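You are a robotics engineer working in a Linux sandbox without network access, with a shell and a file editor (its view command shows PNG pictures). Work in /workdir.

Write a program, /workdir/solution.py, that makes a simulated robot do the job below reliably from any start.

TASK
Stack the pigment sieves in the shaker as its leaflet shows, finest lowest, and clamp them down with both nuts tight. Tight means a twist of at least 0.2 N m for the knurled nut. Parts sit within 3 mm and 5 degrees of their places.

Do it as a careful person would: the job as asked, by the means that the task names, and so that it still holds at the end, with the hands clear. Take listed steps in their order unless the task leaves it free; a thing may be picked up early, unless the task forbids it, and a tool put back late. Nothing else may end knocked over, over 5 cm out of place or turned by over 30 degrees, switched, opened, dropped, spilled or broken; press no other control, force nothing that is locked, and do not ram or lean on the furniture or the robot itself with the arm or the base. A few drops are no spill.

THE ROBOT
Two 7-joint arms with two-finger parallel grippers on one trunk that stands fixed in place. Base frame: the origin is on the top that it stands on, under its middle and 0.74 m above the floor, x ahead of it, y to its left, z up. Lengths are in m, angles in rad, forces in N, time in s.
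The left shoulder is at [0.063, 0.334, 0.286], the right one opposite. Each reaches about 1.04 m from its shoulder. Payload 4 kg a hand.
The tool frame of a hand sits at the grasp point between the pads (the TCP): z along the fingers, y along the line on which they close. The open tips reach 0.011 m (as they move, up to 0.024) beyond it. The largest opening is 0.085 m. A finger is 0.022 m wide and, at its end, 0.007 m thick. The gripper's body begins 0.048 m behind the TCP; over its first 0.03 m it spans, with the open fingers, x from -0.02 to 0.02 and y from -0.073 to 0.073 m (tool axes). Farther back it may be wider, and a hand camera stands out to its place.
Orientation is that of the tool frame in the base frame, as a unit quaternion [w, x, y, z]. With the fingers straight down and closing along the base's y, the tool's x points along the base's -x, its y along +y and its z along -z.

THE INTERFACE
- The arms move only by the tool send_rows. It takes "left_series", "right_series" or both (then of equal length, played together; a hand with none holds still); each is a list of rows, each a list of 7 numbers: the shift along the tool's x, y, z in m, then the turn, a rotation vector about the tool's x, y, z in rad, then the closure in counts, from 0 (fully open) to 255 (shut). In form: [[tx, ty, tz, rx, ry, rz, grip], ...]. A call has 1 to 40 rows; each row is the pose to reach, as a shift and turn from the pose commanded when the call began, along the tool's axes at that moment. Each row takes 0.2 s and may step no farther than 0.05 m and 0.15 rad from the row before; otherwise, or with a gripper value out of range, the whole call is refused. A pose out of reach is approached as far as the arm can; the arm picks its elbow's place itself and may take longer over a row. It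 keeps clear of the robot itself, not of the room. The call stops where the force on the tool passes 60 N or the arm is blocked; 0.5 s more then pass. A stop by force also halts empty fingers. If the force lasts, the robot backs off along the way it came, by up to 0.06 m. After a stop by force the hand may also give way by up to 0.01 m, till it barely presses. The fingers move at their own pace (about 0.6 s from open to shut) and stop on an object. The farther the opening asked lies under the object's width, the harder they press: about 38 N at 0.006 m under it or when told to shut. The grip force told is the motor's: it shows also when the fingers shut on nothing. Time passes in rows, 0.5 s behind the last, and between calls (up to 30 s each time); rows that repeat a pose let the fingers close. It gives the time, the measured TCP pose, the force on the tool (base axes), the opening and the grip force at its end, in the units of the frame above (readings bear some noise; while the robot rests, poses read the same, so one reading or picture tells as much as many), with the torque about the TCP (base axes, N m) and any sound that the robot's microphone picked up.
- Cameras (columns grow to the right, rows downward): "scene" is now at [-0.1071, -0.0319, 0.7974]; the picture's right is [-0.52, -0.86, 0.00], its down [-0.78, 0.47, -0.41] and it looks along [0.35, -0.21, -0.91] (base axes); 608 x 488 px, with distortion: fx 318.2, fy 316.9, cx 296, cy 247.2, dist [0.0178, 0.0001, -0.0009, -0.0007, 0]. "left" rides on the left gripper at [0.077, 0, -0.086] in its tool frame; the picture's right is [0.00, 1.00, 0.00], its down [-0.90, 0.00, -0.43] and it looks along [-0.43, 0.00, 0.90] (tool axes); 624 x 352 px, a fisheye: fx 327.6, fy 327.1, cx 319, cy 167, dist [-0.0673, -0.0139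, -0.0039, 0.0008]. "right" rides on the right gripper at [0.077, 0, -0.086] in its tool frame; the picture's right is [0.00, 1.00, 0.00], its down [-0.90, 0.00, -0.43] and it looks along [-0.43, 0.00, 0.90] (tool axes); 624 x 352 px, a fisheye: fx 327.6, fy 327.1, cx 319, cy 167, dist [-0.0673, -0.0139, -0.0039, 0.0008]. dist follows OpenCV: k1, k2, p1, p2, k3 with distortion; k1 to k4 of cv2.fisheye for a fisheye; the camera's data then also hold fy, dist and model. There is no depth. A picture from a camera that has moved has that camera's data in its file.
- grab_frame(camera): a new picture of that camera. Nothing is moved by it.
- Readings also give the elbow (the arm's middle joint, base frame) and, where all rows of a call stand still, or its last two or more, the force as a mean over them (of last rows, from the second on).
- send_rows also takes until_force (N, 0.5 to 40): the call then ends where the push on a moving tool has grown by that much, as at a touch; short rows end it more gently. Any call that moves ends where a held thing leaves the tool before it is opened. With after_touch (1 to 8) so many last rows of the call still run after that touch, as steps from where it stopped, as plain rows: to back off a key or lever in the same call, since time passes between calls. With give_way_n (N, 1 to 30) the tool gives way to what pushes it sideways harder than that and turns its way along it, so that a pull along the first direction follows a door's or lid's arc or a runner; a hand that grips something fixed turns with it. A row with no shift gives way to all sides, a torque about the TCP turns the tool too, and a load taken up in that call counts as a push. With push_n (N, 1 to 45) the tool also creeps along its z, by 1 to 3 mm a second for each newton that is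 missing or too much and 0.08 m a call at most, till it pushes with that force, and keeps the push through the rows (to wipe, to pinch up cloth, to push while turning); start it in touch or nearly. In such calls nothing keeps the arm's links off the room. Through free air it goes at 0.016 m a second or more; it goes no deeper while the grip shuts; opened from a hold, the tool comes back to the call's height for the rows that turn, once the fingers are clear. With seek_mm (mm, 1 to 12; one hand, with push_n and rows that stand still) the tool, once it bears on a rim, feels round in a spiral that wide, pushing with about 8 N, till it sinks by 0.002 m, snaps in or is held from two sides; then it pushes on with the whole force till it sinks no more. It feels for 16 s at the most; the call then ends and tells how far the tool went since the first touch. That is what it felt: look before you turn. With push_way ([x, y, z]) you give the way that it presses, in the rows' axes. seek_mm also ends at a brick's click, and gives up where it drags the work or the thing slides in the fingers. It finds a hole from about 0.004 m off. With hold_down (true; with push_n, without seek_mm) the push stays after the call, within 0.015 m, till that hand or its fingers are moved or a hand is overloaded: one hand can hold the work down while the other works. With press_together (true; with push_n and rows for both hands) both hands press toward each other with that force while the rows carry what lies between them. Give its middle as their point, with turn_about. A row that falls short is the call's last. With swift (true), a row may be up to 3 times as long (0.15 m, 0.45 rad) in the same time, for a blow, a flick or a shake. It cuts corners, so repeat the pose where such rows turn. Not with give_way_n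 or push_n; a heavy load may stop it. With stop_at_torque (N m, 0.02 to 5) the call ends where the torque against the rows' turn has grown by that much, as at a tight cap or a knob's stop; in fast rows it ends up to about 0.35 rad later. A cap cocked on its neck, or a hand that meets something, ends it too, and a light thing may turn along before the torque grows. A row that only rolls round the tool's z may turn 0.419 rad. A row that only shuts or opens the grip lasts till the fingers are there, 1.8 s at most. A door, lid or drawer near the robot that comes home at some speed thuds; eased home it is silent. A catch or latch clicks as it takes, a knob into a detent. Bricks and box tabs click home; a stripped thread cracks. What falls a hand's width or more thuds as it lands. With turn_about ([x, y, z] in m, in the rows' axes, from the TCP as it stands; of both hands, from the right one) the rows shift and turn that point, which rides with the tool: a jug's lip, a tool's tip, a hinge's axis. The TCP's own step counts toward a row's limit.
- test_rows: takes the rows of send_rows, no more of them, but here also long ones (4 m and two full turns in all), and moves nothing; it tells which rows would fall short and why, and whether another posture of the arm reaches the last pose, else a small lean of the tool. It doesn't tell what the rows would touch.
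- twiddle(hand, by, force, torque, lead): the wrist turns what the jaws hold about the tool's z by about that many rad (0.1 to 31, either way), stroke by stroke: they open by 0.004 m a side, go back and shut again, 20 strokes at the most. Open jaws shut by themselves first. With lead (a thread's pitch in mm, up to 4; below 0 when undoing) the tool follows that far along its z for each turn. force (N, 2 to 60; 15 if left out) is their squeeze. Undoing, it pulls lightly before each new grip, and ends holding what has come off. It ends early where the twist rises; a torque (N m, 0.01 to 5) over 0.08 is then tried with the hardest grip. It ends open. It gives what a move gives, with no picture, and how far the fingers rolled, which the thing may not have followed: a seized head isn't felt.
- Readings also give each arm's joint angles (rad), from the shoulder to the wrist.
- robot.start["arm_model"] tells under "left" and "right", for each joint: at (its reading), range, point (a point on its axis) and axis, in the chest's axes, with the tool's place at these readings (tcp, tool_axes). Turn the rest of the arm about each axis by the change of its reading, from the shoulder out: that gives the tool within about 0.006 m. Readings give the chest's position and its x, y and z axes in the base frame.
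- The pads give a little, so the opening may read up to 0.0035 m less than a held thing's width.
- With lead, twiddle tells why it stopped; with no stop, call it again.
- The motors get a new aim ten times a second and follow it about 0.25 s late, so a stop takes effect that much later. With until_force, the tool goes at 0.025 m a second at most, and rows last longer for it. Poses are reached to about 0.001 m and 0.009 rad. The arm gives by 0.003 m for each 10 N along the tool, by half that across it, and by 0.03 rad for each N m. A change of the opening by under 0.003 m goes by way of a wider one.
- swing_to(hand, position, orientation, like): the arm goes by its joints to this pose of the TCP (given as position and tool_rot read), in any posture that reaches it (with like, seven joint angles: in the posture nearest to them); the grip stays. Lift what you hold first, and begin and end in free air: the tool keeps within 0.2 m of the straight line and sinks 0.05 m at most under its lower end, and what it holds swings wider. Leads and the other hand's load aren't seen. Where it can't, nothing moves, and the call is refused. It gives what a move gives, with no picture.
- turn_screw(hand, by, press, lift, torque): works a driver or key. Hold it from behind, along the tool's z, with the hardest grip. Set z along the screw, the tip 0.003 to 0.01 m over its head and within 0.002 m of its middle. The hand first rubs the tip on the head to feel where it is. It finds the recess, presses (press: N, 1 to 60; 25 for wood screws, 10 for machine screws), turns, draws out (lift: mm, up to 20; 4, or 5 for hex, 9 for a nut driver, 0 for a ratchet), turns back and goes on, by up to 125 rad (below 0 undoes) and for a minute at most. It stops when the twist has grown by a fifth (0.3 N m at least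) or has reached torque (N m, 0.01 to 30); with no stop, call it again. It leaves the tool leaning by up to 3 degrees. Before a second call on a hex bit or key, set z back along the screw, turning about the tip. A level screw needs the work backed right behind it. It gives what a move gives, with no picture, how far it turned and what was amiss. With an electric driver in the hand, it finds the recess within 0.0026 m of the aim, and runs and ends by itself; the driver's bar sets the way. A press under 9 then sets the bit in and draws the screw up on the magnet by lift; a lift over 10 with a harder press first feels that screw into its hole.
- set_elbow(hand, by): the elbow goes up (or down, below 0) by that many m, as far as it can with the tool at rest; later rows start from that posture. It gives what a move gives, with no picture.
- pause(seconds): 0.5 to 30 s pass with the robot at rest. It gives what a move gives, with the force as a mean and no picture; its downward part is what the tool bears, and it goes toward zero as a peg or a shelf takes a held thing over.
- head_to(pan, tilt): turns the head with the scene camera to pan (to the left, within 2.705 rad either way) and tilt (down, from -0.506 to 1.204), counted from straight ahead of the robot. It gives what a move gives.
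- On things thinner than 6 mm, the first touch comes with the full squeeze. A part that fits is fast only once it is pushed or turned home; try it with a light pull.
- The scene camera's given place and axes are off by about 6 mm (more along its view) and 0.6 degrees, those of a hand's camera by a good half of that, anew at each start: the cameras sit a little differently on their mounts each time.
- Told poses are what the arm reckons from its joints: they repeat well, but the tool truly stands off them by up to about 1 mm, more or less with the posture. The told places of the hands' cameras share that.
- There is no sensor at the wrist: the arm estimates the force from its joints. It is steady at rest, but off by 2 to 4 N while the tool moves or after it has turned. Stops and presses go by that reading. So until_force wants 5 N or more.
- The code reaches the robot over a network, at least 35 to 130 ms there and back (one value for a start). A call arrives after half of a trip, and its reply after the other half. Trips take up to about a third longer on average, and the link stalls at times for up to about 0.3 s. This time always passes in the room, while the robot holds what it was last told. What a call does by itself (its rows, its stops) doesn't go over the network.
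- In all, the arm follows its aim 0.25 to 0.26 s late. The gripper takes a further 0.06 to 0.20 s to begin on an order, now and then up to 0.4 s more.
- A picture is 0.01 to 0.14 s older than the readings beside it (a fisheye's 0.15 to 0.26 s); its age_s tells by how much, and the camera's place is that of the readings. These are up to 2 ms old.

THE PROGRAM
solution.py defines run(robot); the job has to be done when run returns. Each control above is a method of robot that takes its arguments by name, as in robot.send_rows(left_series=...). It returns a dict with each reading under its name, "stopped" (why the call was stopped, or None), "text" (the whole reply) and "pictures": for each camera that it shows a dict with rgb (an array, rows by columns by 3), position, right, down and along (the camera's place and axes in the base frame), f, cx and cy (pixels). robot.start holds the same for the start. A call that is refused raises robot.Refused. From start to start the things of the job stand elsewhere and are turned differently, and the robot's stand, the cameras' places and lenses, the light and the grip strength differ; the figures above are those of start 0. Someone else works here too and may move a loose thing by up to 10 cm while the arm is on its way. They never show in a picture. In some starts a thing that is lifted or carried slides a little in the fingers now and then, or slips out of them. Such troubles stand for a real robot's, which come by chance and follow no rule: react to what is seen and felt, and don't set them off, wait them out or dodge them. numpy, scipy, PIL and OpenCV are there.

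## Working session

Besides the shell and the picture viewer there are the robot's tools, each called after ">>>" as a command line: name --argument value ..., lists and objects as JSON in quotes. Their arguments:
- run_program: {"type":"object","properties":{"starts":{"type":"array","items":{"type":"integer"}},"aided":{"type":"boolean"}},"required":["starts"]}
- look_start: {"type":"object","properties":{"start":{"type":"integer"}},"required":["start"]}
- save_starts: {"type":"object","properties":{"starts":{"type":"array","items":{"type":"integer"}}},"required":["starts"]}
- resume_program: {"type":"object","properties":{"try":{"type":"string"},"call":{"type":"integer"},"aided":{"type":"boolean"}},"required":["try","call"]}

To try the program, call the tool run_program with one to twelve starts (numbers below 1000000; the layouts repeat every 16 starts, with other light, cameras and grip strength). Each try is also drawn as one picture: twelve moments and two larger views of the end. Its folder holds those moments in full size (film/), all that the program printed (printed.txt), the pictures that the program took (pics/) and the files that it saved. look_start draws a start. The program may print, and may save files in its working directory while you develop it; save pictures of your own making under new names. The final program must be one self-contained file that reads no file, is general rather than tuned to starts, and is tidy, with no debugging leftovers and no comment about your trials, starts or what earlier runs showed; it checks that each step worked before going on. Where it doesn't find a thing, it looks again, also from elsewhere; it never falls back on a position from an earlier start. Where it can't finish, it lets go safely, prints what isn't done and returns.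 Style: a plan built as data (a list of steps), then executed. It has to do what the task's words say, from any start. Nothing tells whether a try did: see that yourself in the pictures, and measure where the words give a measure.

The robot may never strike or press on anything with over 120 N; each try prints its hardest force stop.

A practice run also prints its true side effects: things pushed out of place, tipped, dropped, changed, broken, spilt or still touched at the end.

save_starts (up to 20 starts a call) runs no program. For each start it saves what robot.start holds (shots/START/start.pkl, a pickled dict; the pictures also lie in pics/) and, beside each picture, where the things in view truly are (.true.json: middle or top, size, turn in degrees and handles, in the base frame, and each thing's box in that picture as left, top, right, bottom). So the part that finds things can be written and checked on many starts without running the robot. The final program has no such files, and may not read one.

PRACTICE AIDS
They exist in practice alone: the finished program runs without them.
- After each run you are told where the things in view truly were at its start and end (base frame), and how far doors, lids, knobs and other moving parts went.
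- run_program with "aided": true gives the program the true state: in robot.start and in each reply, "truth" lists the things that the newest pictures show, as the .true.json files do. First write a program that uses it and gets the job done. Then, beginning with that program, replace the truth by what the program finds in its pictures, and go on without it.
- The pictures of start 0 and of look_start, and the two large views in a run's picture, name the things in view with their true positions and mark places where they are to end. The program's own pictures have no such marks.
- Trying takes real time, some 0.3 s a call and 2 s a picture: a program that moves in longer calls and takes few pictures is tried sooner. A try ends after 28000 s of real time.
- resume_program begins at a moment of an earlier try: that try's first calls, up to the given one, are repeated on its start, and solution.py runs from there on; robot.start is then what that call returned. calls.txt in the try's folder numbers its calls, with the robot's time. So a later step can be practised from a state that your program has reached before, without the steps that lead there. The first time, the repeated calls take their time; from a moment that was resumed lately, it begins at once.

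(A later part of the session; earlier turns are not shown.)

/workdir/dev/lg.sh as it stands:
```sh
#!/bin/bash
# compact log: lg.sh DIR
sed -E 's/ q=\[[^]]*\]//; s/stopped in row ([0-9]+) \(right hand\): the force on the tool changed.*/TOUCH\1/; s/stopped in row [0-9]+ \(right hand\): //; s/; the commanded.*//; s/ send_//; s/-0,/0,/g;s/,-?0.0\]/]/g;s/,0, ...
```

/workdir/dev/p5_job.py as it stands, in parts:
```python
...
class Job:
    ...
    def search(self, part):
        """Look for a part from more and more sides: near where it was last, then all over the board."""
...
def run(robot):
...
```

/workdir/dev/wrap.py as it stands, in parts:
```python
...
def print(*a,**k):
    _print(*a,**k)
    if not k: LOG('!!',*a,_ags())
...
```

```bash
cd /workdir/dev; cat > ev.py <<'E'
import sys,re,subprocess
for d in sys.argv[1:]:
    L=subprocess.run(['./lg.sh',d.rstrip('/').split('/')[-1]],capture_output=True,text=True).stdout.splitlines();print('=====',d[-10:])
    for i,l in enumerate(L):
        if l.startswith('!! Could'):
            prev=[x for x in L[:i] if x.startswith('#') and 'PIC' not in x][-1]
            pics=' '.join(x.split('PIC')[1] for x in L[i:i+22] if 'PIC' in x)
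            pics=re.sub(r' (basket|tube|yoke|nozzle|leaflet|cap|knob)\S+','',pics)
            f=[x.strip() for x in L[i:i+40] if x.startswith('  find')][:2]
            print(l[13:].split(' (')[0][:70],'|',' '.join(prev.split()[:1]),re.search(r'p=\S+',prev)[0],re.search(r'op=.*',prev)[0][:22],'|',' '.join(pics.split()[:2]),'|',*[re.sub(r'find [a-z0-9 ]+','',x) for x in f])
E
python3 ev.py ../runs/015_*
```

```text
===== 015_start1
fit the catch pan: the fingers met something.  | #27 p=[242.4,-85.2,66.0] op=30.8  TOUCH6 | pan[186,-108,26]y89t0 | [186.9,-108.3,9.0]y0.0t0.0 [1.0]
===== 15_start19
fit the 250 um sieve: the fingers missed the 250 um sieve.  | #74 p=[296.2,-198.3,46.1] op=30.0   | sieve[238,-115,26]y80t0 | [239.0,-114.3,6.9]y-0.6t2.1 [0.89, 0.9, 0.91, 0.92]
===== 015_start2
===== 15_start25
fit the catch pan: it slipped out of the fingers.  | #33 p=[309.2,-178.7,104.2] op=0.0  the held thing | pan[217,-100,26]y90t0 | [217.3,-99.5,9.0]y0.2t0.0 [0.36, 0.39, 1.0]
fit the 500 um sieve: it slipped out of the fingers.  | #117 p=[275.9,-467.0,104.4] op=0.0   | sieve[240,-476,26]y104t0 | [239.3,-476.7,9.0]y-0.0t0.0 [0.71, 0.73, 0.75, 0.79]
fit the 1000 um sieve: the 1000 um sieve does not sit in its place. | #178 p=[284.8,-283.0,224.6] op=85.3   | sieve[268,-329,116]y99t0 sieve[268,-329,170]y90t0 |
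fit the 1000 um sieve: the 1000 um sieve does not sit in its place. | #210 p=[286.1,-287.1,224.6] op=85.3   | sieve[269,-333,177]y90t0 sieve[271,-331,171]y90t0 |
===== 15_start27
===== 015_start3
fit the 125 um sieve: it slipped out of the fingers.  | #52 p=[355.7,-562.8,104.5] op=0.0   | sieve[337,-569,26]y111t0 | [337.8,-569.0,9.0]y-1.4t0.0 [0.85, 0.98]
fit the cover: it slipped out of the fingers.  | #159 p=[381.7,-486.7,103.6] op=0.0  the held thing | cover[381,-573,26]y90t0 | [382.0,-573.2,9.0]y-0.0t0.0 [1.0]
set the second nut on its post: it slipped out of the fingers.  | #245 p=[382.7,-269.9,112.2] op=0.0  the held thing | nut[367,-293,17]y52t180 | [367.9,-292.1,24.0]y0.2t180.0 [0.65, 0.76, 0.86, 1.0]
set the second nut on its post: the arm was stopped on its way. | #257 p=[376.6,-280.3,230.7] op=44.9  the arm was b |  |
set the second nut on its post: the arm was stopped on its way.  | #260 p=[379.6,-282.1,234.6] op=44.9  the arm was b |  |
set the second nut on its post: the arm was stopped on its way.  | #263 p=[382.2,-284.0,239.9] op=44.9  the arm was b |  |
set the second nut on its post: the arm was stopped on its way.  | #266 p=[384.0,-284.5,242.2] op=44.9  the arm was b |  |
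===== 15_start39
fit the 250 um sieve: the fingers missed the 250 um sieve.  | #74 p=[296.0,-197.1,45.9] op=29.9   | sieve[200,-146,26]y75t0 | [199.8,-146.0,9.0]y-0.7t0.0 [0.9]
===== 15_start42
fit the cover: the fingers missed the cover.  | #137 p=[200.4,-575.2,44.6] op=42.1   | cover[282,-561,26]y93t0 | [281.3,-560.9,9.0]y-0.1t0.0 [1.0]
===== 15_start43
fit the 250 um sieve: the fingers missed the 250 um sieve.  | #74 p=[295.5,-198.4,46.2] op=30.0   | sieve[207,-118,26]y75t0 | [206.7,-118.4,9.0]y-2.1t0.0 [0.93]
fit the cover: it slipped out of the fingers.  | #162 p=[381.0,-456.9,102.4] op=0.0  the held thing | cover[380,-562,26]y90t0 | [379.7,-560.7,9.0]y0.0t0.0 [0.94]
===== 15_start49
fit the catch pan: it slipped out of the fingers.  | #30 p=[242.4,-84.7,105.1] op=0.0   |  | [206.2,-84.9,9.0]y-0.0t0.0 [1.0]
===== 015_start5
===== 015_start6
fit the 1000 um sieve: it slipped out of the fingers.  | #116 p=[369.4,-102.6,104.8] op=0.0   | sieve[342,-94,26]y68t0 | [342.4,-94.0,9.0]y0.4t0.0 [0.9]
fit the clamp bar: the clamp bar does not sit in its place. | #197 p=[288.9,-286.3,224.7] op=85.3   | sieve[271,-330,116]y89t0 cover[272,-330,169]y93t0 | [270.9,-330.1,161.4]y89.7t0.0 [0.67, 0.72, 0.82, 0.87]
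```

```bash
cd /workdir/dev && ./lg.sh 015_start25 | sed -n '/== grasp 1000/,/== grasp cover/p' | grep -v -E "pause|confirm shaker|front|op=85" | cut -c1-140 | sed -n '1,42p'; echo; ./lg.sh 015_start6 | sed -n '/== grasp clamp/,/== grasp first/p' | grep -v -E "pause|confirm shaker|front|op=85" | cut -c1-140 | sed -n '10,28p'
```

```text
== grasp 1000 um sieve [0.0,0.0]y0.0t0.0 [0.0,-35.7,37.0]y-0.0t180.0
#150 t=292.4 [1] p=[305.0,-330.2,185.5] F=[-0.9,0.0,-1.5] op=30.1  
#151 t=300.6 [38] p=[369.3,-102.2,120.2] F=[-0.1,-1.0,-0.9] op=30.1  
#153 PIC
  confirm 1000 um sieve True [336.4,-89.9,9.0]y69.0t0.0 (a=0.77 d=[-0.1,-0.2]) (a=0.93 d=[0.4,0,-0.5,0.9,-2.0])
#154 t=304.0 [8, 9] p=[369.9,-102.4,81.6] F=[-0.6,0.5,1.5] op=30.1  
#155 t=305.9 [7, 8] p=[370.1,-102.6,53.6] F=[0.7,-1.3,-0.8] op=30.1  
#156 t=307.3 [4, 6] p=[369.7,-103.0,45.8] F=[0.3,0.4,-0.6] op=30.1  
#157 t=308.4 [1] p=[369.7,-103.0,45.9] F=[0.9,0.3,-0.5] op=4.0  
#158 t=309.8 [4] p=[369.8,-103.2,104.5] F=[-1.3,0.4,-2.5] op=4.0  
#160 PIC sieve[336,-91,84]y69t0
  grip [-0.0,-35.7,37.0]y-0.0t180.0 (a=0.89 d=[0,0,-0.1,0,0])
#161 t=316.5 [24] p=[308.3,-330.5,191.2] F=[0.4,0.7,-1.9] op=4.0  
#163 PIC sieve[272,-330,171]y90t1
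  grip [-0.0,-35.7,37.0]y-0.0t180.0 (a=0.75 d=[0,0.2,0.5,0,0])
#164 t=318.9 [3, 8] p=[307.4,-330.6,180.2] F=[0.9,-0.8,-0.6] op=4.0  
#165 t=320.2 [4, 6] p=[307.1,-330.6,172.6] F=[-0.2,1.3,-1.8] op=4.0  
#166 t=321.6 [9, 6] p=[307.8,-330.7,169.9] F=[-0.7,0.4] op=4.0  TOUCH4
#167 t=325.4 [4, 6, 3, [0.002836822678577188, 0.0028208180372303964, 0.9999919976793273]] p=[306.6,-329.1,161.8] F=[-1.3,0.6,0.9] op=4.0  it
#168 t=326.5 [1] p=[306.6,-329.1,161.7] F=[-1.6,0.3,0.7] op=30.1  
#169 t=327.7 [3] p=[307.0,-329.5,211.6] F=[0.0,1.4,1.2] op=30.1  
#171 PIC sieve[268,-329,116]y100t0 sieve[268,-329,142]y90t0
  confirm 1000 um sieve True [268.4,-329.7,125.0]y89.9t0.0 (a=0.86 d=[-3.2,0.7]) (a=0.93 d=[0.1,-0.1,-1.0,1.1,-0.9])
#172 t=336.1 [33] p=[285.8,-375.9,225.3] F=[-0.5,0.8,1.5] op=30.1  
#175 PIC
#179 PIC
  find 1000 um sieve [268.3,-329.2,125.0]y0.1t0.0 [0.12, 0.13, 0.14, 0.9]
!! Could not fit the 1000 um sieve: the 1000 um sieve does not sit in its place. (a=0.14 d=[4.3,-1.1,0,0,0,0.4]) (a=0.90 d=[0.1,-0.5])
== grasp 1000 um sieve [0.0,0.0]y0.0t0.0 [0.0,-35.7,37.0]y-0.0t180.0
#181 t=353.2 [1] p=[284.7,-282.9,225.0] F=[0.1,0.2,0.4] op=30.1  
#182 t=355.0 [6] p=[304.4,-329.2,237.5] F=[0.2,-0.2,-0.2] op=30.1  
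#184 PIC
  confirm 1000 um sieve True [268.3,-329.5,125.0]y89.9t0.0 (a=0.76 d=[-0.1,-0.3]) (a=0.90 d=[0.2,-0.2,-1.3,1.3,-1.3])
#185 t=358.6 [9, 9] p=[304.1,-329.7,197.5] F=[-0.1,1.2,2.6] op=30.1  
#186 t=360.5 [7, 8] p=[303.7,-329.3,169.4] F=[-0.2,-0.2,-1.8] op=30.1  
#187 t=361.9 [4, 6] p=[304.0,-329.1,162.3] F=[-0.5,-0.9,0.6] op=30.1  
#188 t=363.0 [1] p=[304.2,-329.3,162.3] F=[-0.6,-0.4,-0.2] op=4.0  
#189 t=364.0 [2] p=[304.3,-329.8,197.3] F=[1.1,-0.7,1.4] op=4.0  
#191 PIC sieve[268,-329,116]y99t0 sieve[268,-329,170]y90t0
  grip [-0.0,-35.7,43.6]y-0.0t180.0 (a=0.76 d=[0,0.3,0.6,0,0])
#192 t=366.0 [1] p=[307.5,-330.8,198.2] F=[0.3,-0.4,-0.7] op=4.0  
#194 PIC sieve[271,-330,172]y90t0

#177 t=327.3 [3] p=[416.7,-329.6,91.0] F=[0.5,-0.9,-2.4] op=28.0  
#179 PIC bar[417,-330,71]y90t0
  grip [-0.0,0.0,24.0]y180.0t180.0 (a=0.73 d=[0,-0.1,-0.6,0,0])
#180 t=337.5 [40] p=[381.1,-329.9,91.1] F=[-0.4,-0.1,-2.2] op=28.0  
#181 t=341.6 [16] p=[271.8,-330.1,232.9] F=[-0.2,-0.7,-1.5] op=28.0  
#183 PIC bar[272,-330,210]y-90t0
  grip [0.0,0.0,26.7]y180.0t180.0 (a=0.67 d=[0,0,-0.3,0,0,-0.1])
#184 t=344.1 [3, 8] p=[272.1,-330.2,223.1] F=[0.0,-1.5,1.1] op=28.0  
#185 t=345.4 [4, 6] p=[271.4,-330.7,215.4] F=[-0.7,1.7,-1.4] op=28.0  
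#186 t=349.2 [17, 6] p=[271.3,-330.6,188.9] F=[0.6,-0.9,1.1] op=28.0  TOUCH16
#187 t=350.4 [1] p=[271.4,-330.6,188.8] F=[0.1,-1.2,-0.2] op=49.5  
#188 t=351.5 [3] p=[270.6,-330.4,238.4] F=[0.7,-0.9,-3.6] op=49.5  
#190 PIC bar[271,-330,166]y-90t0
  confirm clamp bar True [271.4,-333.6,162.0]y90.1t0.0 (a=0.73 d=[0.1,-3.3,0,0,0,0.1]) (a=0.91 d=[0.1,0.1,0.6,2.2,-1.1])
#191 t=354.6 [6] p=[288.7,-380.6,225.2] F=[1.5,-0.1,-2.0] op=49.5  
#194 PIC
#198 PIC
  find clamp bar [272.0,-330.5,163.2]y90.2t6.9 [0.71, 0.74, 0.75, 0.82]
!! Could not fit the clamp bar: the clamp bar does not sit in its place. (a=0.31 d=[-0.2,0]) (a=0.40 d=[-1.9,-0.2,-1.6,5.0,-1.7,-0.8])
```

```bash
cd /workdir/dev && ./lg.sh 015_start25 | grep -E -A1 "^#(139|14[0-9])" | grep -v -E "pause|confirm shaker|front|op=85|^--" | cut -c1-130; cat > st.py <<'E'
import sys,re,subprocess,numpy as np,collections
S=collections.defaultdict(list);K=collections.Counter();A=collections.defaultdict(list);SL=[]
for d in sys.argv[1:]:
    L=subprocess.run(['./lg.sh',d.rstrip('/').split('/')[-1]],capture_output=True,text=True).stdout.splitlines();cur=None
    for i,l in enumerate(L):
        if l.startswith('== grasp'): cur=l[9:l.index('[')].strip();g0=None
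        if not cur: continue
        if '[4, 6, 3,' in l: K[cur]+=1
        m=re.match(r'  confirm shaker (\w+) \[(\S+?),(\S+?),.*?y(\S+?)t.*a=(\S+)',l)
        if m: S[cur].append([float(m[2])-271,float(m[3])+330,float(m[4])-90,float(m[5])])
        elif l.startswith('  confirm') and 'True' in l: A['c '+cur].append(float(re.search(r'a=(\S+)',l)[1]))
        if l.startswith('  grip'):
            A['g '+cur].append(float(re.findall(r'a=(\S+)',l)[-1]));g=l.split()[1]
            if g!=g0 and not re.search(r',(37|36|24|27)\.0\].*t180',g): SL.append(f'{d[-2:]}:{cur[:5]}:{g}')
            g0=g
np.set_printoptions(precision=2,suppress=True)
for k in S: a=np.array(S[k]);print(k,'seeks',K[k],'base mean',a.mean(0)[:3],'sd',a.std(0)[:3],'min a',a[:,3].min(),'confirm',np.percentile(A['c '+k],[0,50]),'grip',np.percentile(A['g '+k],[0,50]))
print(*SL)
E
python3 st.py ../runs/015_*
```

```text
#139 t=264.4 [26] p=[306.9,-330.8,166.5] F=[0.2,0.4] op=4.0  
#141 PIC sieve[271,-330,145]y101t0
  grip [-0.0,35.7,37.0]y180.0t180.0 (a=0.76 d=[0,-0.8,-1.0,0,0])
#142 t=267.0 [4, 8] p=[307.9,-330.7,153.6] F=[1.3,-0.3,-1.1] op=4.0  
#143 t=268.3 [4, 6] p=[307.2,-329.8,146.5] F=[-1.5,-0.5,0.4] op=4.0  
#144 t=269.7 [9, 6] p=[308.0,-329.6,144.4] F=[0.4,-0.2,-1.9] op=4.0  TOUCH4
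#145 t=287.5 [4, 6, 3, [0.004237182173826787, -0.0014323996394991342, 0.9999899972092212]] p=[305.2,-330.4,137.2] F=[1.5,-1.5,3.4]
#146 t=289.1 [1] p=[305.1,-330.5,137.2] F=[0.6,-0.1,-0.1] op=30.1  
#147 t=290.2 [3] p=[304.9,-330.2,185.5] F=[0.0,-0.6,-1.7] op=30.1  
#149 PIC sieve[270,-330,64]y92t0 sieve[269,-330,90]y92t0 sieve[269,-330,116]y100t0
catch pan seeks 0 base mean [ 0.13 -0.23  0.01] sd [0.47 0.24 0.06] min a 0.66 confirm [0.97 1.  ] grip [0.85 0.96]
125 um sieve seeks 0 base mean [0.08 0.13 0.01] sd [0.48 0.31 0.06] min a 0.95 confirm [0.77 0.83] grip [0.79 0.94]
250 um sieve seeks 0 base mean [ 0.12 -0.17 -0.04] sd [0.46 0.36 0.08] min a 0.97 confirm [0.63 0.75] grip [0.68 0.83]
500 um sieve seeks 1 base mean [ 0.08  0.07 -0.03] sd [0.48 0.34 0.08] min a 1.0 confirm [0.68 0.77] grip [0.62 0.9 ]
1000 um sieve seeks 4 base mean [ 0.13 -0.18 -0.11] sd [0.41 0.23 0.08] min a 1.0 confirm [0.73 0.77] grip [0.7  0.84]
cover seeks 0 base mean [ 0.04  0.03 -0.03] sd [0.5  0.33 0.07] min a 1.0 confirm [0.98 1.  ] grip [0.6  0.91]
clamp bar seeks 0 base mean [ 0.19  0.   -0.07] sd [0.5  0.57 0.08] min a 1.0 confirm [0.64 0.77] grip [0.48 0.78]
first nut seeks 0 base mean [-0.16 -0.08 -0.16] sd [0.59 0.4  0.12] min a 1.0 confirm [0.9 1. ] grip [0.65 0.87]
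second nut seeks 0 base mean [-0.25  0.02 -0.03] sd [0.55 0.47 0.2 ] min a 1.0 confirm [0.86 0.98] grip [0.6  0.96]
t1:250 u:[-0.0,-35.7,43.0]y-0.0t180.0 t1:500 u:[0.0,35.7,40.1]y180.0t180.0 t1:1000 :[-0.0,-35.7,44.0]y-0.0t180.0 t2:catch:[-0.0,-35.7,39.0]y-0.0t180.0 t2:250 u:[4.0,-35.7,38.9]y-0.0t168.0 25:catch:[-0.0,-35.7,42.0]y-0.0t180.0 25:125 u:[0.0,35.7,44.1]y180.0t180.0 25:250 u:[-0.0,-35.7,50.8]y-0.0t180.0 25:1000 :[-0.0,-35.7,43.6]y-0.0t180.0 25:cover:[0.0,0.0,39.5]y-90.0t180.0 t3:cover:[0.0,0.0,38.7]y-90.0t180.0 43:catch:[-0.0,-35.7,39.5]y-0.0t180.0 43:clamp:[0.0,0.0,27.1]y180.0t180.0 49:cover:[0.0,0.0,40.1]y-90.0t180.0 t5:cover:[0.0,0.0,38.0]y-90.0t180.0 t6:125 u:[0.0,35.7,43.2]y180.0t180.0 t6:500 u:[0.0,35.7,39.4]y180.0t180.0 t6:clamp:[0.0,0.0,26.7]y180.0t180.0 t6:clamp:[0.0,0.0,26.4]y180.0t180.0
```

```bash
cd /workdir/dev && ls && cat mk.sh && cat p1_geo.py
```

```text
ba0.py
ba1.py
crop.py
ev.py
kin.py
lg.sh
lib0.py
m0.npy
m0b.npy
mk.sh
mont.py
p1_geo.py
p2_vis.py
p3_arm.py
p4_bench.py
p5_job.py
ref.pkl
st.py
t1.py
t10.py
t11.py
t12.py
t13.py
t14.py
t15.py
t16.py
t2.py
t3.py
t4.py
t5.py
t6.py
t7.py
t8.py
t8r.py
t9.py
vis0.py
vt.py
wrap.py
x1.py
x_notw.py
#!/bin/bash
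cd /workdir/dev; cat p1_geo.py p2_vis.py p3_arm.py p4_bench.py p5_job.py "$@" > ../solution.py; python3 -c "
import sys;sys.path.insert(0,'/workdir');sys.dont_write_bytecode=True;import solution"; wc ../solution.py
"""Stack the pigment sieves in their shaker and clamp them down with the two knurled nuts.

The order is the leaflet's: catch pan, the sieves from the finest to the coarsest, cover, clamp
bar, nuts. One hand does the work. Its camera finds each part by fitting the part's known outline
to the edges in a picture; it does so right before each grasp, in the hand, and after letting go.

Lengths are in m and angles in rad. A pose is a 4 x 4 matrix in the base frame.
"""
from collections import namedtuple
from dataclasses import dataclass
from itertools import product

import cv2
import numpy as np
from scipy.spatial.transform import Rotation

MM = 0.001
DEG = np.pi / 180
UP = np.array([0.0, 0.0, 1.0])


# ---------------------------------------------------------------------------------- poses

def pose(position=(0, 0, 0), turn=(0, 0, 0)):
    """The pose with this position and rotation vector."""
    matrix = np.eye(4)
    matrix[:3, :3] = Rotation.from_rotvec(turn).as_matrix()
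    matrix[:3, 3] = position
    return matrix


def apply(matrix, points):
    return np.asarray(points, float) @ matrix[:3, :3].T + matrix[:3, 3]


def moved_to(matrix, position):
    return pose(np.asarray(position) - matrix[:3, 3]) @ matrix


def raised(matrix, by):
    return pose(by * UP) @ matrix


def at_height(matrix, z):
    return raised(matrix, z - matrix[2, 3])


def heading(angle):
    return np.array([np.cos(angle), np.sin(angle), 0.0])


def bearing(vector):
    return np.arctan2(vector[1], vector[0])


def wrapped(angle, period=2 * np.pi):
    return (angle + period / 2) % period - period / 2


def tilt_of(matrix):
    return np.arccos(np.clip(matrix[2, 2], -1, 1))


def turn_of(matrix):
    return Rotation.from_matrix(matrix[:3, :3]).as_rotvec()


def apart(a, b):
    """The distance between two poses as seen from above."""
    return norm(a[:2, 3] - b[:2, 3])


inverse = np.linalg.inv
norm = np.linalg.norm


class Prism(namedtuple("Prism", "z0 z1 r hx hy x y", defaults=(0, 0, 0, 0, 0))):
    """An upright solid from z0 to z1: the rectangle of half sides hx, hy at x, y, grown by r."""

    def loop(self, z):
        """Points round the solid at this height."""
        count = 48 if self.r else 4
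        angles = (np.arange(count) + 0.5) * 2 * np.pi / count
        c, s = np.cos(angles), np.sin(angles)
        return np.column_stack([self.x + self.hx * np.sign(c) + self.r * c,
                                self.y + self.hy * np.sign(s) + self.r * s, np.full(count, z)])

    def corners(self):
        return np.vstack([self.loop(self.z0), self.loop(self.z1)])

    def filling(self):
        """Points throughout the solid, no more than 8 mm apart."""
        corners = self.corners()
        ticks = [np.linspace(a, b, 2 + int((b - a) / 0.008)) for a, b in zip(corners.min(0), corners.max(0))]
        grid = np.stack(np.meshgrid(*ticks), -1).reshape(-1, 3)
        return np.vstack([corners, grid[self.distance(grid) < 2 * MM]])

    def bevelled(self, across, down):
        """Two solids whose hull is this one with its upper and lower edges taken off."""
        return [self._replace(z0=self.z0 + down, z1=self.z1 - down), self._replace(r=self.r - across)]

    def distance(self, points):
        """How far the points are from the solid; negative inside it."""
        q = np.abs(points[..., :2] - [self.x, self.y]) - [self.hx, self.hy]
        side = norm(np.maximum(q, 0), axis=-1) + np.minimum(q.max(-1), 0) - self.r
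        end = np.maximum(self.z0 - points[..., 2], points[..., 2] - self.z1)
        return np.hypot(np.maximum(side, 0), np.maximum(end, 0)) + np.minimum(np.maximum(side, end), 0)


# ---------------------------------------------------------------------------------- the kit

BOARD_Z = 0.009             # top of the board on which the kit lies
POST_X = 0.060              # the posts stand this far from the shaker's middle
POST_TOP = 0.1695

# A colour: a measure made of the logarithms of red, green and blue that is higher on the thing
# than beside it, and the drop of that measure which counts as a clear edge.
COLOURS = {
    "dark": (lambda r, g, b: -np.exp((r + g) / 4), 0.07),
    "steel": (lambda r, g, b: b - r + 0.6 * np.exp(r), 0.06),
    "blue": (lambda r, g, b: 1 - np.exp(np.maximum(r, g) - b), 0.18),
    "green": (lambda r, g, b: 1 - np.exp(0.7 * r + 0.3 * b - g), 0.12),
    "yellow": (lambda r, g, b: 1 - np.exp(b - np.minimum(r, g)), 0.14),
    "red": (lambda r, g, b: 1 - np.exp(g - r), 0.14),
}
PURITY = {"blue": 0.22, "green": 0.17, "yellow": 0.28, "red": 0.25}    # the least measure on the thing itself

# An edge that shows in pictures: the "hull" round some solids, the nearer "mouth" of one, or the
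# "window" that can be seen through from the top of the first to the bottom of the last.
Edge = namedtuple("Edge", "form colour solids")
Shape = namedtuple("Shape", "kind solids edges")

WALL, FOOT = Prism(0.007, 0.034, 0.0379), Prism(0, 0.007, 0.0345)
BORE, MESH = Prism(0.008, 0.034, 0.036), Prism(0.008, 0.008, 0.031)
PLATE = Prism(0, 0.012, 0.003, hx=0.077, hy=0.047)
SEAT = Prism(0.012, 0.018, 0.041)
POSTS = [Prism(0.012, POST_TOP, 0.004, x=x) for x in (-POST_X, POST_X)]
FLANGE, KNOB = Prism(0.007, 0.0093, 0.0378), Prism(0.0093, 0.034, 0.007)
BEAM = Prism(0.0006, 0.0074, hx=0.075, hy=0.014)
KNURL, COLLAR, THREAD = Prism(0.005, 0.015, 0.0127), Prism(0, 0.005, 0.0076), Prism(0, 0.015, 0.004)

SHAKER = Shape("shaker", [PLATE, SEAT, *POSTS], [Edge("hull", "dark", PLATE.bevelled(0.003, 0.0022))])
PAN = Shape("ring", [WALL, FOOT], [Edge("mouth", "steel", [WALL])])
COVER = Shape("cover", [FLANGE, KNOB, FOOT], [Edge("mouth", "steel", [FLANGE])])
BAR = Shape("bar", [BEAM], [Edge("hull", "dark", [BEAM])])
NUT = Shape("nut", [KNURL, COLLAR], [Edge("hull", "yellow", [*KNURL.bevelled(1.2 * MM, 1.2 * MM), COLLAR]),
                                     Edge("mouth", "dark", [THREAD])])


def sieve(colour):
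    edges = [Edge("hull", colour, [WALL, FOOT]), Edge("window", colour, [BORE, MESH])]
    return Shape("ring", [WALL, FOOT], edges)


@dataclass(eq=False)
class Part:
    """A part of the kit. Its frame is at the middle of its underside, with its front toward -y."""

    name: str
    shape: Shape
    seat: tuple = (0, 0, 0)     # its place in the shaker's frame
    entry: float = 0            # how far it sinks into that place from where it could first catch


BASE = Part("shaker", SHAKER)
RINGS = [Part("catch pan", PAN, (0, 0, 0.012), 0.006),
         Part("125 um sieve", sieve("blue"), (0, 0, 0.038), 0.008),
         Part("250 um sieve", sieve("green"), (0, 0, 0.064), 0.008),
         Part("500 um sieve", sieve("yellow"), (0, 0, 0.090), 0.008),
         Part("1000 um sieve", sieve("red"), (0, 0, 0.116), 0.008)]
LID = Part("cover", COVER, (0, 0, 0.143), 0.007)
CLAMP = Part("clamp bar", BAR, (0, 0, 0.153), 0.024)
NUTS = [Part("first nut", NUT, (-POST_X, 0, 0.1675), 0.002), Part("second nut", NUT, (POST_X, 0, 0.1675), 0.002)]
STACK = [*RINGS, LID, CLAMP]


# ---------------------------------------------------------------------------------- the hand

# The outline of the open finger pads in the tool frame.
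PADS = Shape("pads", [], [Edge("hull", "dark", [Prism(-0.022, 0.0105, hx=0.0097, hy=0.00415, x=-0.0009, y=y)])
                          for y in (-0.04665, 0.04665)])

# The gripper's body, its camera, the box opposite to it and the wrist, in the tool frame.
HAND_BODY = [Prism(-0.31, -0.07, 0.042), Prism(-0.13, -0.072, hx=0.03, hy=0.021, x=0.067),
             Prism(-0.125, -0.085, hx=0.013, hy=0.02, x=-0.045), Prism(-0.22, -0.14, hx=0.066, hy=0.047, x=0.019)]


def finger_tip(opening):
    """How far the finger tips reach beyond the TCP."""
    return 0.024 - 0.057 * (1 - np.sqrt(1 - (opening / 0.114 - 0.094) ** 2))


def finger_solids(opening):
    """Pads, finger ends and linkages in the tool frame."""
    tip, inner = finger_tip(opening), opening / 2

    def pair(z0, z1, hx, y0, y1):
        return [Prism(z0, z1, hx=hx, hy=(y1 - y0) / 2, y=side * (y0 + y1) / 2) for side in (-1, 1)]

    return (pair(tip - 0.038, tip, 0.011, inner, inner + 0.0075)
            + pair(tip - 0.038, tip - 0.007, 0.007, inner + 0.0075, inner + 0.015)
            + pair(-0.07, tip - 0.038, 0.010, inner + 0.004, inner + 0.018)
            + pair(-0.09, tip - 0.040, 0.008, inner + 0.018, inner + 0.035)
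            + pair(-0.09, tip - 0.058, 0.014, inner + 0.004, max(0.062, inner + 0.032)))
```

```bash
cd /workdir/dev && cat p2_vis.py
```

```text
# ---------------------------------------------------------------------------------- seeing

class Camera:
    """What is learnt about the hand's camera: how it sits on its mount, and its colour balance."""

    def __init__(self):
        self.mount = None       # its pose in a frame at the TCP that has the camera's told axes
        self.gains = None

    def balanced(self, rgb, fingers):
        """The picture with the colour cast taken out; the black fingers serve as the grey card."""
        rgb = rgb.astype(np.float32) / 255
        if self.gains is None:
            level = cv2.GaussianBlur(rgb.sum(2), (0, 0), 2)[fingers]
            low, high = np.percentile(level, [10, 40])
            grey = rgb[fingers][(level >= low) & (level <= high)].mean(0)
            light = ((grey + 0.055) / 1.055) ** 2.4
            self.gains = ((light.mean() / light) ** (1 / 2.4)).astype(np.float32)
        return (rgb + 0.055) * self.gains


class View:
    """A picture of the hand's fisheye camera, with the geometry to measure in it."""

    def __init__(self, picture, hand, opening, camera):
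        self.picture, self.hand, self.camera = picture, hand, camera
        axes = np.column_stack([picture["right"], picture["down"], picture["along"]])
        self.told = pose(hand[:3, 3], Rotation.from_matrix(axes).as_rotvec())
        if camera.mount is None:
            camera.mount = pose(apply(inverse(self.told), picture["position"]))
        self.size = picture["rgb"].shape[:2]
        self.fingers = [apply(hand, solid.corners()) for solid in finger_solids(opening)]
        rgb = camera.balanced(picture["rgb"], self.covered(self.fingers))
        self.logs = np.log(cv2.GaussianBlur(rgb, (0, 0), 0.6))
        self.measures = {}

    @property
    def eye(self):
        return self.told @ self.camera.mount

    def measure(self, colour):
        if colour not in self.measures:
            self.measures[colour] = COLOURS[colour][0](*np.moveaxis(self.logs, 2, 0))
        return self.measures[colour]

    def project(self, points, eye=None):
        local = apply(inverse(self.eye if eye is None else eye), points)
        radius = np.hypot(local[..., 0], local[..., 1]) + 1e-12
        angle = np.minimum(np.arctan2(radius, local[..., 2]), 1.4)
        scale = angle * np.polyval([*self.picture["dist"][::-1], 1], angle ** 2) / radius
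        focal = np.array([self.picture["f"], self.picture["fy"]])
        return local[..., :2] * scale[..., None] * focal + [self.picture["cx"], self.picture["cy"]]

    def hull(self, points, spacing=3.0):
        """Points along the outline of a convex body, about `spacing` pixels apart."""
        local = apply(inverse(self.eye), points)
        flat = local[:, :2] / np.maximum(local[:, 2:], 0.005)
        loop = points[cv2.convexHull(1000 * flat.astype(np.float32), returnPoints=False).ravel()]
        loop = np.vstack([loop, loop[:1]])
        run = np.r_[0, np.cumsum(norm(np.diff(self.project(loop), axis=0), axis=1))]
        steps = np.linspace(0, run[-1], int(np.clip(run[-1] / spacing, 16, 200)), endpoint=False)
        return np.column_stack([np.interp(steps, run, loop[:, i]) for i in range(3)])

    def covered(self, bodies, margin=0):
        """A mask of the pixels that these convex bodies cover."""
        mask = np.zeros(self.size, np.uint8)
        for points in bodies:
            cv2.fillPoly(mask, [np.round(self.project(self.hull(points))).astype(np.int32)], 1)
        return cv2.dilate(mask, np.ones((2 * margin + 1,) * 2, np.uint8)) > 0

    def clear(self, bodies=()):
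        """A mask of the pixels in which neither the fingers nor these bodies are in the way."""
        rows, columns = np.indices(self.size)
        mask = np.hypot(columns - self.picture["cx"], rows - self.picture["cy"]) < 0.92 * self.picture["f"]
        mask[:3] = mask[-3:] = mask[:, :3] = mask[:, -3:] = False
        return (mask & ~self.covered([*self.fingers, *bodies], 3)).astype(np.float32)


def sample(image, pixels):
    """The image's values at these (column, row) places; 0 outside it."""
    grid = pixels.astype(np.float32).reshape(-1, pixels.shape[-2], 2)
    values = cv2.remap(image, grid, None, cv2.INTER_LINEAR)
    return values.reshape(pixels.shape[:-1] + image.shape[2:])


# The visible share of an edge: points in the part's frame, their pixels, and their normals away from the colour.
Trace = namedtuple("Trace", "number colour points pixels normals share")


def traces(view, shape, place, clear):
    """The visible edges of a shape at this pose."""
    found = []
    for number, (form, colour, solids) in enumerate(shape.edges):
        ends = [apply(place, solids[0].loop(solids[0].z1)), apply(place, solids[-1].loop(solids[-1].z0))]
        near, far = sorted(ends, key=lambda loop: norm(loop.mean(0) - view.eye[:3, 3]))
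        whole = apply(place, np.vstack([solid.corners() for solid in solids]))
        points = view.hull(whole if form == "hull" else near)
        pixels = view.project(points)
        along = np.roll(pixels, -1, 0) - np.roll(pixels, 1, 0)
        normals = along[:, ::-1] * [1, -1] / (norm(along, axis=1, keepdims=True) + 1e-9)
        keep = sample(clear, pixels) > 0.99
        if form == "window":
            beyond = view.project(view.hull(far)).astype(np.float32)
            keep &= [cv2.pointPolygonTest(beyond, tuple(pixel), False) > 0 for pixel in pixels]
            normals = -normals
        points = apply(inverse(place), points)
        found.append(Trace(number, colour, points[keep], pixels[keep], normals[keep], keep.mean()))
    return found


def edge_strength(view, trace, pixels, reach):
    """From 0 to 1 for each point: how clearly the colour ends there."""
    image, step = view.measure(trace.colour), reach * trace.normals
    drop = sample(image, pixels - step) - sample(image, pixels + step)
    return np.tanh(np.maximum(drop, 0) / COLOURS[trace.colour][1] / 2)


def sweep(view, shape, place, changes, clear, reach=1.5):
    """Of the poses `change @ place`, the one whose edges are clearest."""
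    places = np.asarray(changes) @ place
    scores = np.zeros(len(places))
    for trace in traces(view, shape, place, clear):
        if len(trace.points):
            points = trace.points @ places[:, :3, :3].transpose(0, 2, 1) + places[:, None, :3, 3]
            pixels = view.project(points)
            seen = sample(clear, pixels)
            scores += (seen * edge_strength(view, trace, pixels, reach) + 0.25 * (1 - seen)).sum(1)
    return places[scores.argmax()]


def shifts(first, second, counts=(8, 8)):
    """Poses that shift over a grid with these two steps."""
    i, j = np.mgrid[-counts[0]:counts[0] + 1, -counts[1]:counts[1] + 1].reshape(2, -1, 1)
    changes = np.tile(np.eye(4), (len(i), 1, 1))
    changes[:, :3, 3] = i * np.asarray(first) + j * np.asarray(second)
    return changes


def edge_offsets(view, trace, reach):
    """How many pixels beyond each point the edge in the picture lies, and how clear it is."""
    steps = np.arange(-reach - 1.5, reach + 1.6, 0.5)
    across = trace.pixels[:, None] + steps[:, None] * trace.normals[:, None]
    along = (trace.normals[:, ::-1] * [1, -1])[:, None]
    profile = np.mean([sample(view.measure(trace.colour), across + k * along) for k in (-1, 0, 1)], 0)
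    drop, steps = profile[:, :-4] - profile[:, 4:], steps[3:-3]
    before, middle, after = drop[:, :-2], drop[:, 1:-1], drop[:, 2:]
    peaks = np.where((middle > before) & (middle >= after), middle, 0)
    best = np.arange(len(peaks)), (peaks * np.exp(-0.5 * (steps / reach) ** 2)).argmax(1)
    bend = np.maximum(2 * middle[best] - before[best] - after[best], 1e-6)
    offsets = steps[best[1]] + np.clip(0.25 * (after[best] - before[best]) / bend, -0.25, 0.25)
    return offsets, np.clip(3 * peaks[best] / COLOURS[trace.colour][1] - 0.5, 0, 1)


class Target:
    """A shape whose pose is sought. It may be off its first guess by about `slack`: three shifts
    and three turns in `frame`. `sights` are views, each with the mask in which it can be seen."""

    def __init__(self, shape, guess, slack, sights, frame=None):
        self.shape, self.guess, self.sights = shape, guess, sights
        self.frame = pose(guess[:3, 3]) if frame is None else frame
        self.slack = np.r_[slack, 0.3, 0.3]     # the last two: pixels by which blur swells each edge
        self.change = np.zeros(8)

    def place(self, extra=0):
        change = self.change + extra
        return self.frame @ pose(change[:3], change[3:6]) @ inverse(self.frame) @ self.guess

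    def edges(self, reach):
        for view, clear in self.sights:
            for trace in traces(view, self.shape, self.place(), clear):
                if len(trace.points):
                    offsets, weights = edge_offsets(view, trace, reach)
                    yield view, trace, offsets - self.change[6 + trace.number], weights

    def agreement(self):
        """The share of the expected edges that the pictures do show, all sides counting alike."""
        edges = list(self.edges(3))
        if sum(trace.share for _, trace, _, _ in edges) < (0.1 if self.shape is SHAKER else 0.3):
            return 0.0
        shown = np.concatenate([weights * (np.abs(offsets) < 1.3) for _, _, offsets, weights in edges])
        normals = np.vstack([trace.normals for _, trace, _, _ in edges])
        sides = np.round(bearing(normals.T) / (45 * DEG)).astype(int) % 8
        return np.average(shown, weights=1 / np.maximum(np.bincount(sides)[sides], 10))


def fit(targets, reaches=(5, 3, 2, 2), camera=None):
    """Move the targets until their edges lie on those in the pictures; with `camera`, its mount too."""
    mount_slack = np.repeat([4 * MM, 0.5 * DEG], 3) if camera else np.zeros(6)
    slack = np.concatenate([target.slack for target in targets] + [mount_slack])
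    nudge = 1e-5
    for reach in reaches:
        rows, misses, trust = [], [], []
        for index, target in enumerate(targets):
            place = target.place()
            nudged = [target.place(step) for step in nudge * np.eye(8)[:6]]
            for view, trace, offsets, weights in target.edges(reach):
                def slope(pixels):
                    return ((pixels - trace.pixels) * trace.normals).sum(1) / nudge

                block = np.zeros((len(slack), len(offsets)))
                block[8 * index:8 * index + 6] = [slope(view.project(apply(p, trace.points))) for p in nudged]
                block[8 * index + 6 + trace.number] = 1
                if camera:
                    eyes = [view.eye @ pose(step[:3], step[3:]) for step in nudge * np.eye(6)]
                    block[-6:] = [slope(view.project(apply(place, trace.points), eye)) for eye in eyes]
                rows.append(block.T * slack)
                misses.append(offsets)
                in_shadow = apply(place, trace.points)[:, 2] < BOARD_Z + 4 * MM
                trust.append(weights * np.where(in_shadow, 0.1, 1))
        if not rows:
            return
        rows, misses, trust = np.vstack(rows), np.concatenate(misses), np.concatenate(trust)
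        so_far = np.concatenate([target.change for target in targets] + [np.zeros(6)]) / np.maximum(slack, 1e-9)
        step = np.zeros(len(slack))
        for spread in np.geomspace(reach, 0.25 * reach, 5):
            weighted = rows.T * trust / (1 + ((misses - rows @ step) / spread) ** 2) ** 2
            step = np.linalg.solve(weighted @ rows + np.eye(len(slack)), weighted @ misses - so_far)
        step *= slack
        for index, target in enumerate(targets):
            target.change += step[8 * index:8 * index + 8]
            target.change[6:] = np.clip(target.change[6:], -1.2, 1.2)
        if camera:
            camera.mount = camera.mount @ pose(step[-6:-3], step[-3:])


def proposals(view, shape, stances, middle, radius, clear, count):
    """The likeliest poses of a shape within `radius` of `middle`, from a map of the table.

    A stance is a pose at x = y = 0: one way in which the shape may rest.
    """
    cell = 2 * MM
    ticks = np.arange(-radius - 0.1, radius + 0.1, cell)
    x, y = np.meshgrid(middle[0] + ticks, middle[1] + ticks)
    colour, solid = shape.edges[0].colour, shape.solids[0]
    top = apply(stances[0], solid.corners())[:, 2].max()
    pixels = view.project(np.stack([x, y, np.full_like(x, top)], -1))
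    seen = cv2.erode(sample(clear, pixels), np.ones((5, 5)))
    slopes = np.array(np.gradient(cv2.GaussianBlur(sample(view.measure(colour), pixels), (0, 0), 1.2)))
    slopes *= seen / (norm(slopes, axis=0) + COLOURS[colour][1] / 4)
    scores = []
    for stance in stances:
        outline = apply(stance, solid.corners())[:, :2] / cell
        half = int(np.abs(outline).max()) + 5
        patch = np.zeros((2 * half + 1,) * 2, np.float32)
        cv2.fillConvexPoly(patch, cv2.convexHull(np.round(16 * (outline + half)).astype(np.int32)), 1, shift=4)
        wanted = np.array(np.gradient(cv2.GaussianBlur(patch, (0, 0), 1)))
        wanted /= norm(wanted, axis=0).sum()
        scores.append(sum(cv2.filter2D(s, -1, w) for s, w in zip(slopes, wanted)))
    which, score = np.argmax(scores, 0), np.max(scores, 0)
    score[np.hypot(x - middle[0], y - middle[1]) > radius] = 0
    peaks = np.argwhere((score == cv2.dilate(score, np.ones((13, 13)))) & (score > 0.12))
    peaks = sorted(map(tuple, peaks), key=lambda peak: -score[peak])[:count]
    return [pose([x[peak], y[peak], 0]) @ stances[which[peak]] for peak in peaks]


SLIDING = np.r_[10 * MM, 10 * MM, 0, 0, 0, 8 * DEG]
FREE = np.r_[8 * MM, 8 * MM, 8 * MM, 8 * DEG, 8 * DEG, 8 * DEG]


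def pads_target(view):
    return Target(PADS, view.hand, np.zeros(6), [(view, np.ones(view.size, np.float32))])


def align_with_pads(view):
    """Shift the camera's mount until the open fingers show where they are."""
    pads = pads_target(view)
    right, down, along = view.eye[:3, :3].T
    grid = [pose(depth * along) @ shifts(0.7 * MM * right, 0.7 * MM * down, (20, 20)) for depth in np.arange(-5, 6) * 3 * MM]
    seen = sweep(view, PADS, view.hand, np.vstack(grid), pads.sights[0][1], 2)
    view.camera.mount = inverse(view.told) @ view.hand @ inverse(seen) @ view.eye
    pads = Target(PADS, view.hand, FREE * [1, 1, 1, 0, 0, 0], pads.sights)
    fit([pads])
    view.camera.mount = inverse(view.told) @ view.hand @ inverse(pads.place()) @ view.eye


def true_to_colour(view, shape, place, clear):
    """Whether what lies within the outline has the shape's colour."""
    trace = traces(view, shape, place, clear)[0]
    if not len(trace.points):
        return False
    inside, outside = (sample(view.logs, trace.pixels + reach * trace.normals) for reach in (-2, 2))
    purity = {colour: np.percentile(COLOURS[colour][0](*inside.T), 80) for colour in PURITY}
    if trace.colour in PURITY:
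        return max(purity, key=purity.get) == trace.colour and purity[trace.colour] > PURITY[trace.colour]
    return np.median(np.ptp(inside, axis=1)) < 0.18 and np.median(np.ptp(outside, axis=1)) < 0.45


def spot(view, shape, stances, middle, radius, clear):
    """The poses at which a picture seems to show the shape."""
    grid = shifts([2 * MM, 0, 0], [0, 2 * MM, 0], (11, 11))
    for place in proposals(view, shape, stances, middle, radius, clear, 8 if shape is NUT else 4):
        target = Target(shape, sweep(view, shape, place, grid, clear, 2.5), SLIDING, [(view, clear)])
        fit([target], (7, 4, 3, 2))
        if target.agreement() > 0.25 and true_to_colour(view, shape, target.place(), clear):
            yield target.place()


def measure(shape, guess, sights):
    """The pose near `guess` that suits the pictures, with its agreement.

    The shape keeps the height and tilt of the guess unless the pictures clearly tell otherwise.
    """
    spin = [1, 1, 1, 1, 1, shape in (SHAKER, BAR) or abs(guess[2, 2]) < 0.5]
    level = Target(shape, guess, SLIDING * spin, sights)
    fit([level], (7, 4, 3, 2))
    agreement = level.agreement()
    if shape is not SHAKER and agreement < 0.88:
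        free = Target(shape, level.place(), FREE * spin, sights)
        fit([free], (9, 7, 5, 4, 3, 2))
        differs = free.change[2] > 4 * MM or norm(free.change[3:5]) > 4 * DEG
        if free.agreement() > agreement + 0.12 and differs and free.change[2] > -6 * MM:
            return free.agreement(), free.place()
    return agreement, level.place()


def label_turn(shape, place, sights):
    """The turn from a sieve's front to the middle of its white label, or 0 if that is not seen."""
    angles = np.arange(360) * DEG
    outward = np.column_stack([np.sin(angles), -np.cos(angles), 0 * angles]) @ place[:3, :3].T
    band = np.array([apply(place, z * UP) + WALL.r * outward for z in (0.018, 0.022, 0.026)])
    colour, paleness = shape.edges[0].colour, np.zeros(360)
    for view, clear in sights:
        outline = traces(view, shape, place, clear)[0]
        if outline.share > 0.5:
            full = np.percentile(sample(view.measure(colour), outline.pixels - 2 * outline.normals), 70)
            to_eye = view.eye[:3, 3] - band
            facing = np.maximum((to_eye * outward).sum(2) / norm(to_eye, axis=2) - 0.25, 0)
            pixels = view.project(band)
            pale = np.clip(0.5 - sample(view.measure(colour), pixels) / full, -0.3, 0.3)
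            paleness += (facing * sample(clear, pixels) * pale).mean(0)
    scores = sum(np.roll(paleness, shift) for shift in range(-30, 31))
    return angles[scores.argmax()] if scores.max() > 0.3 else 0.0
```

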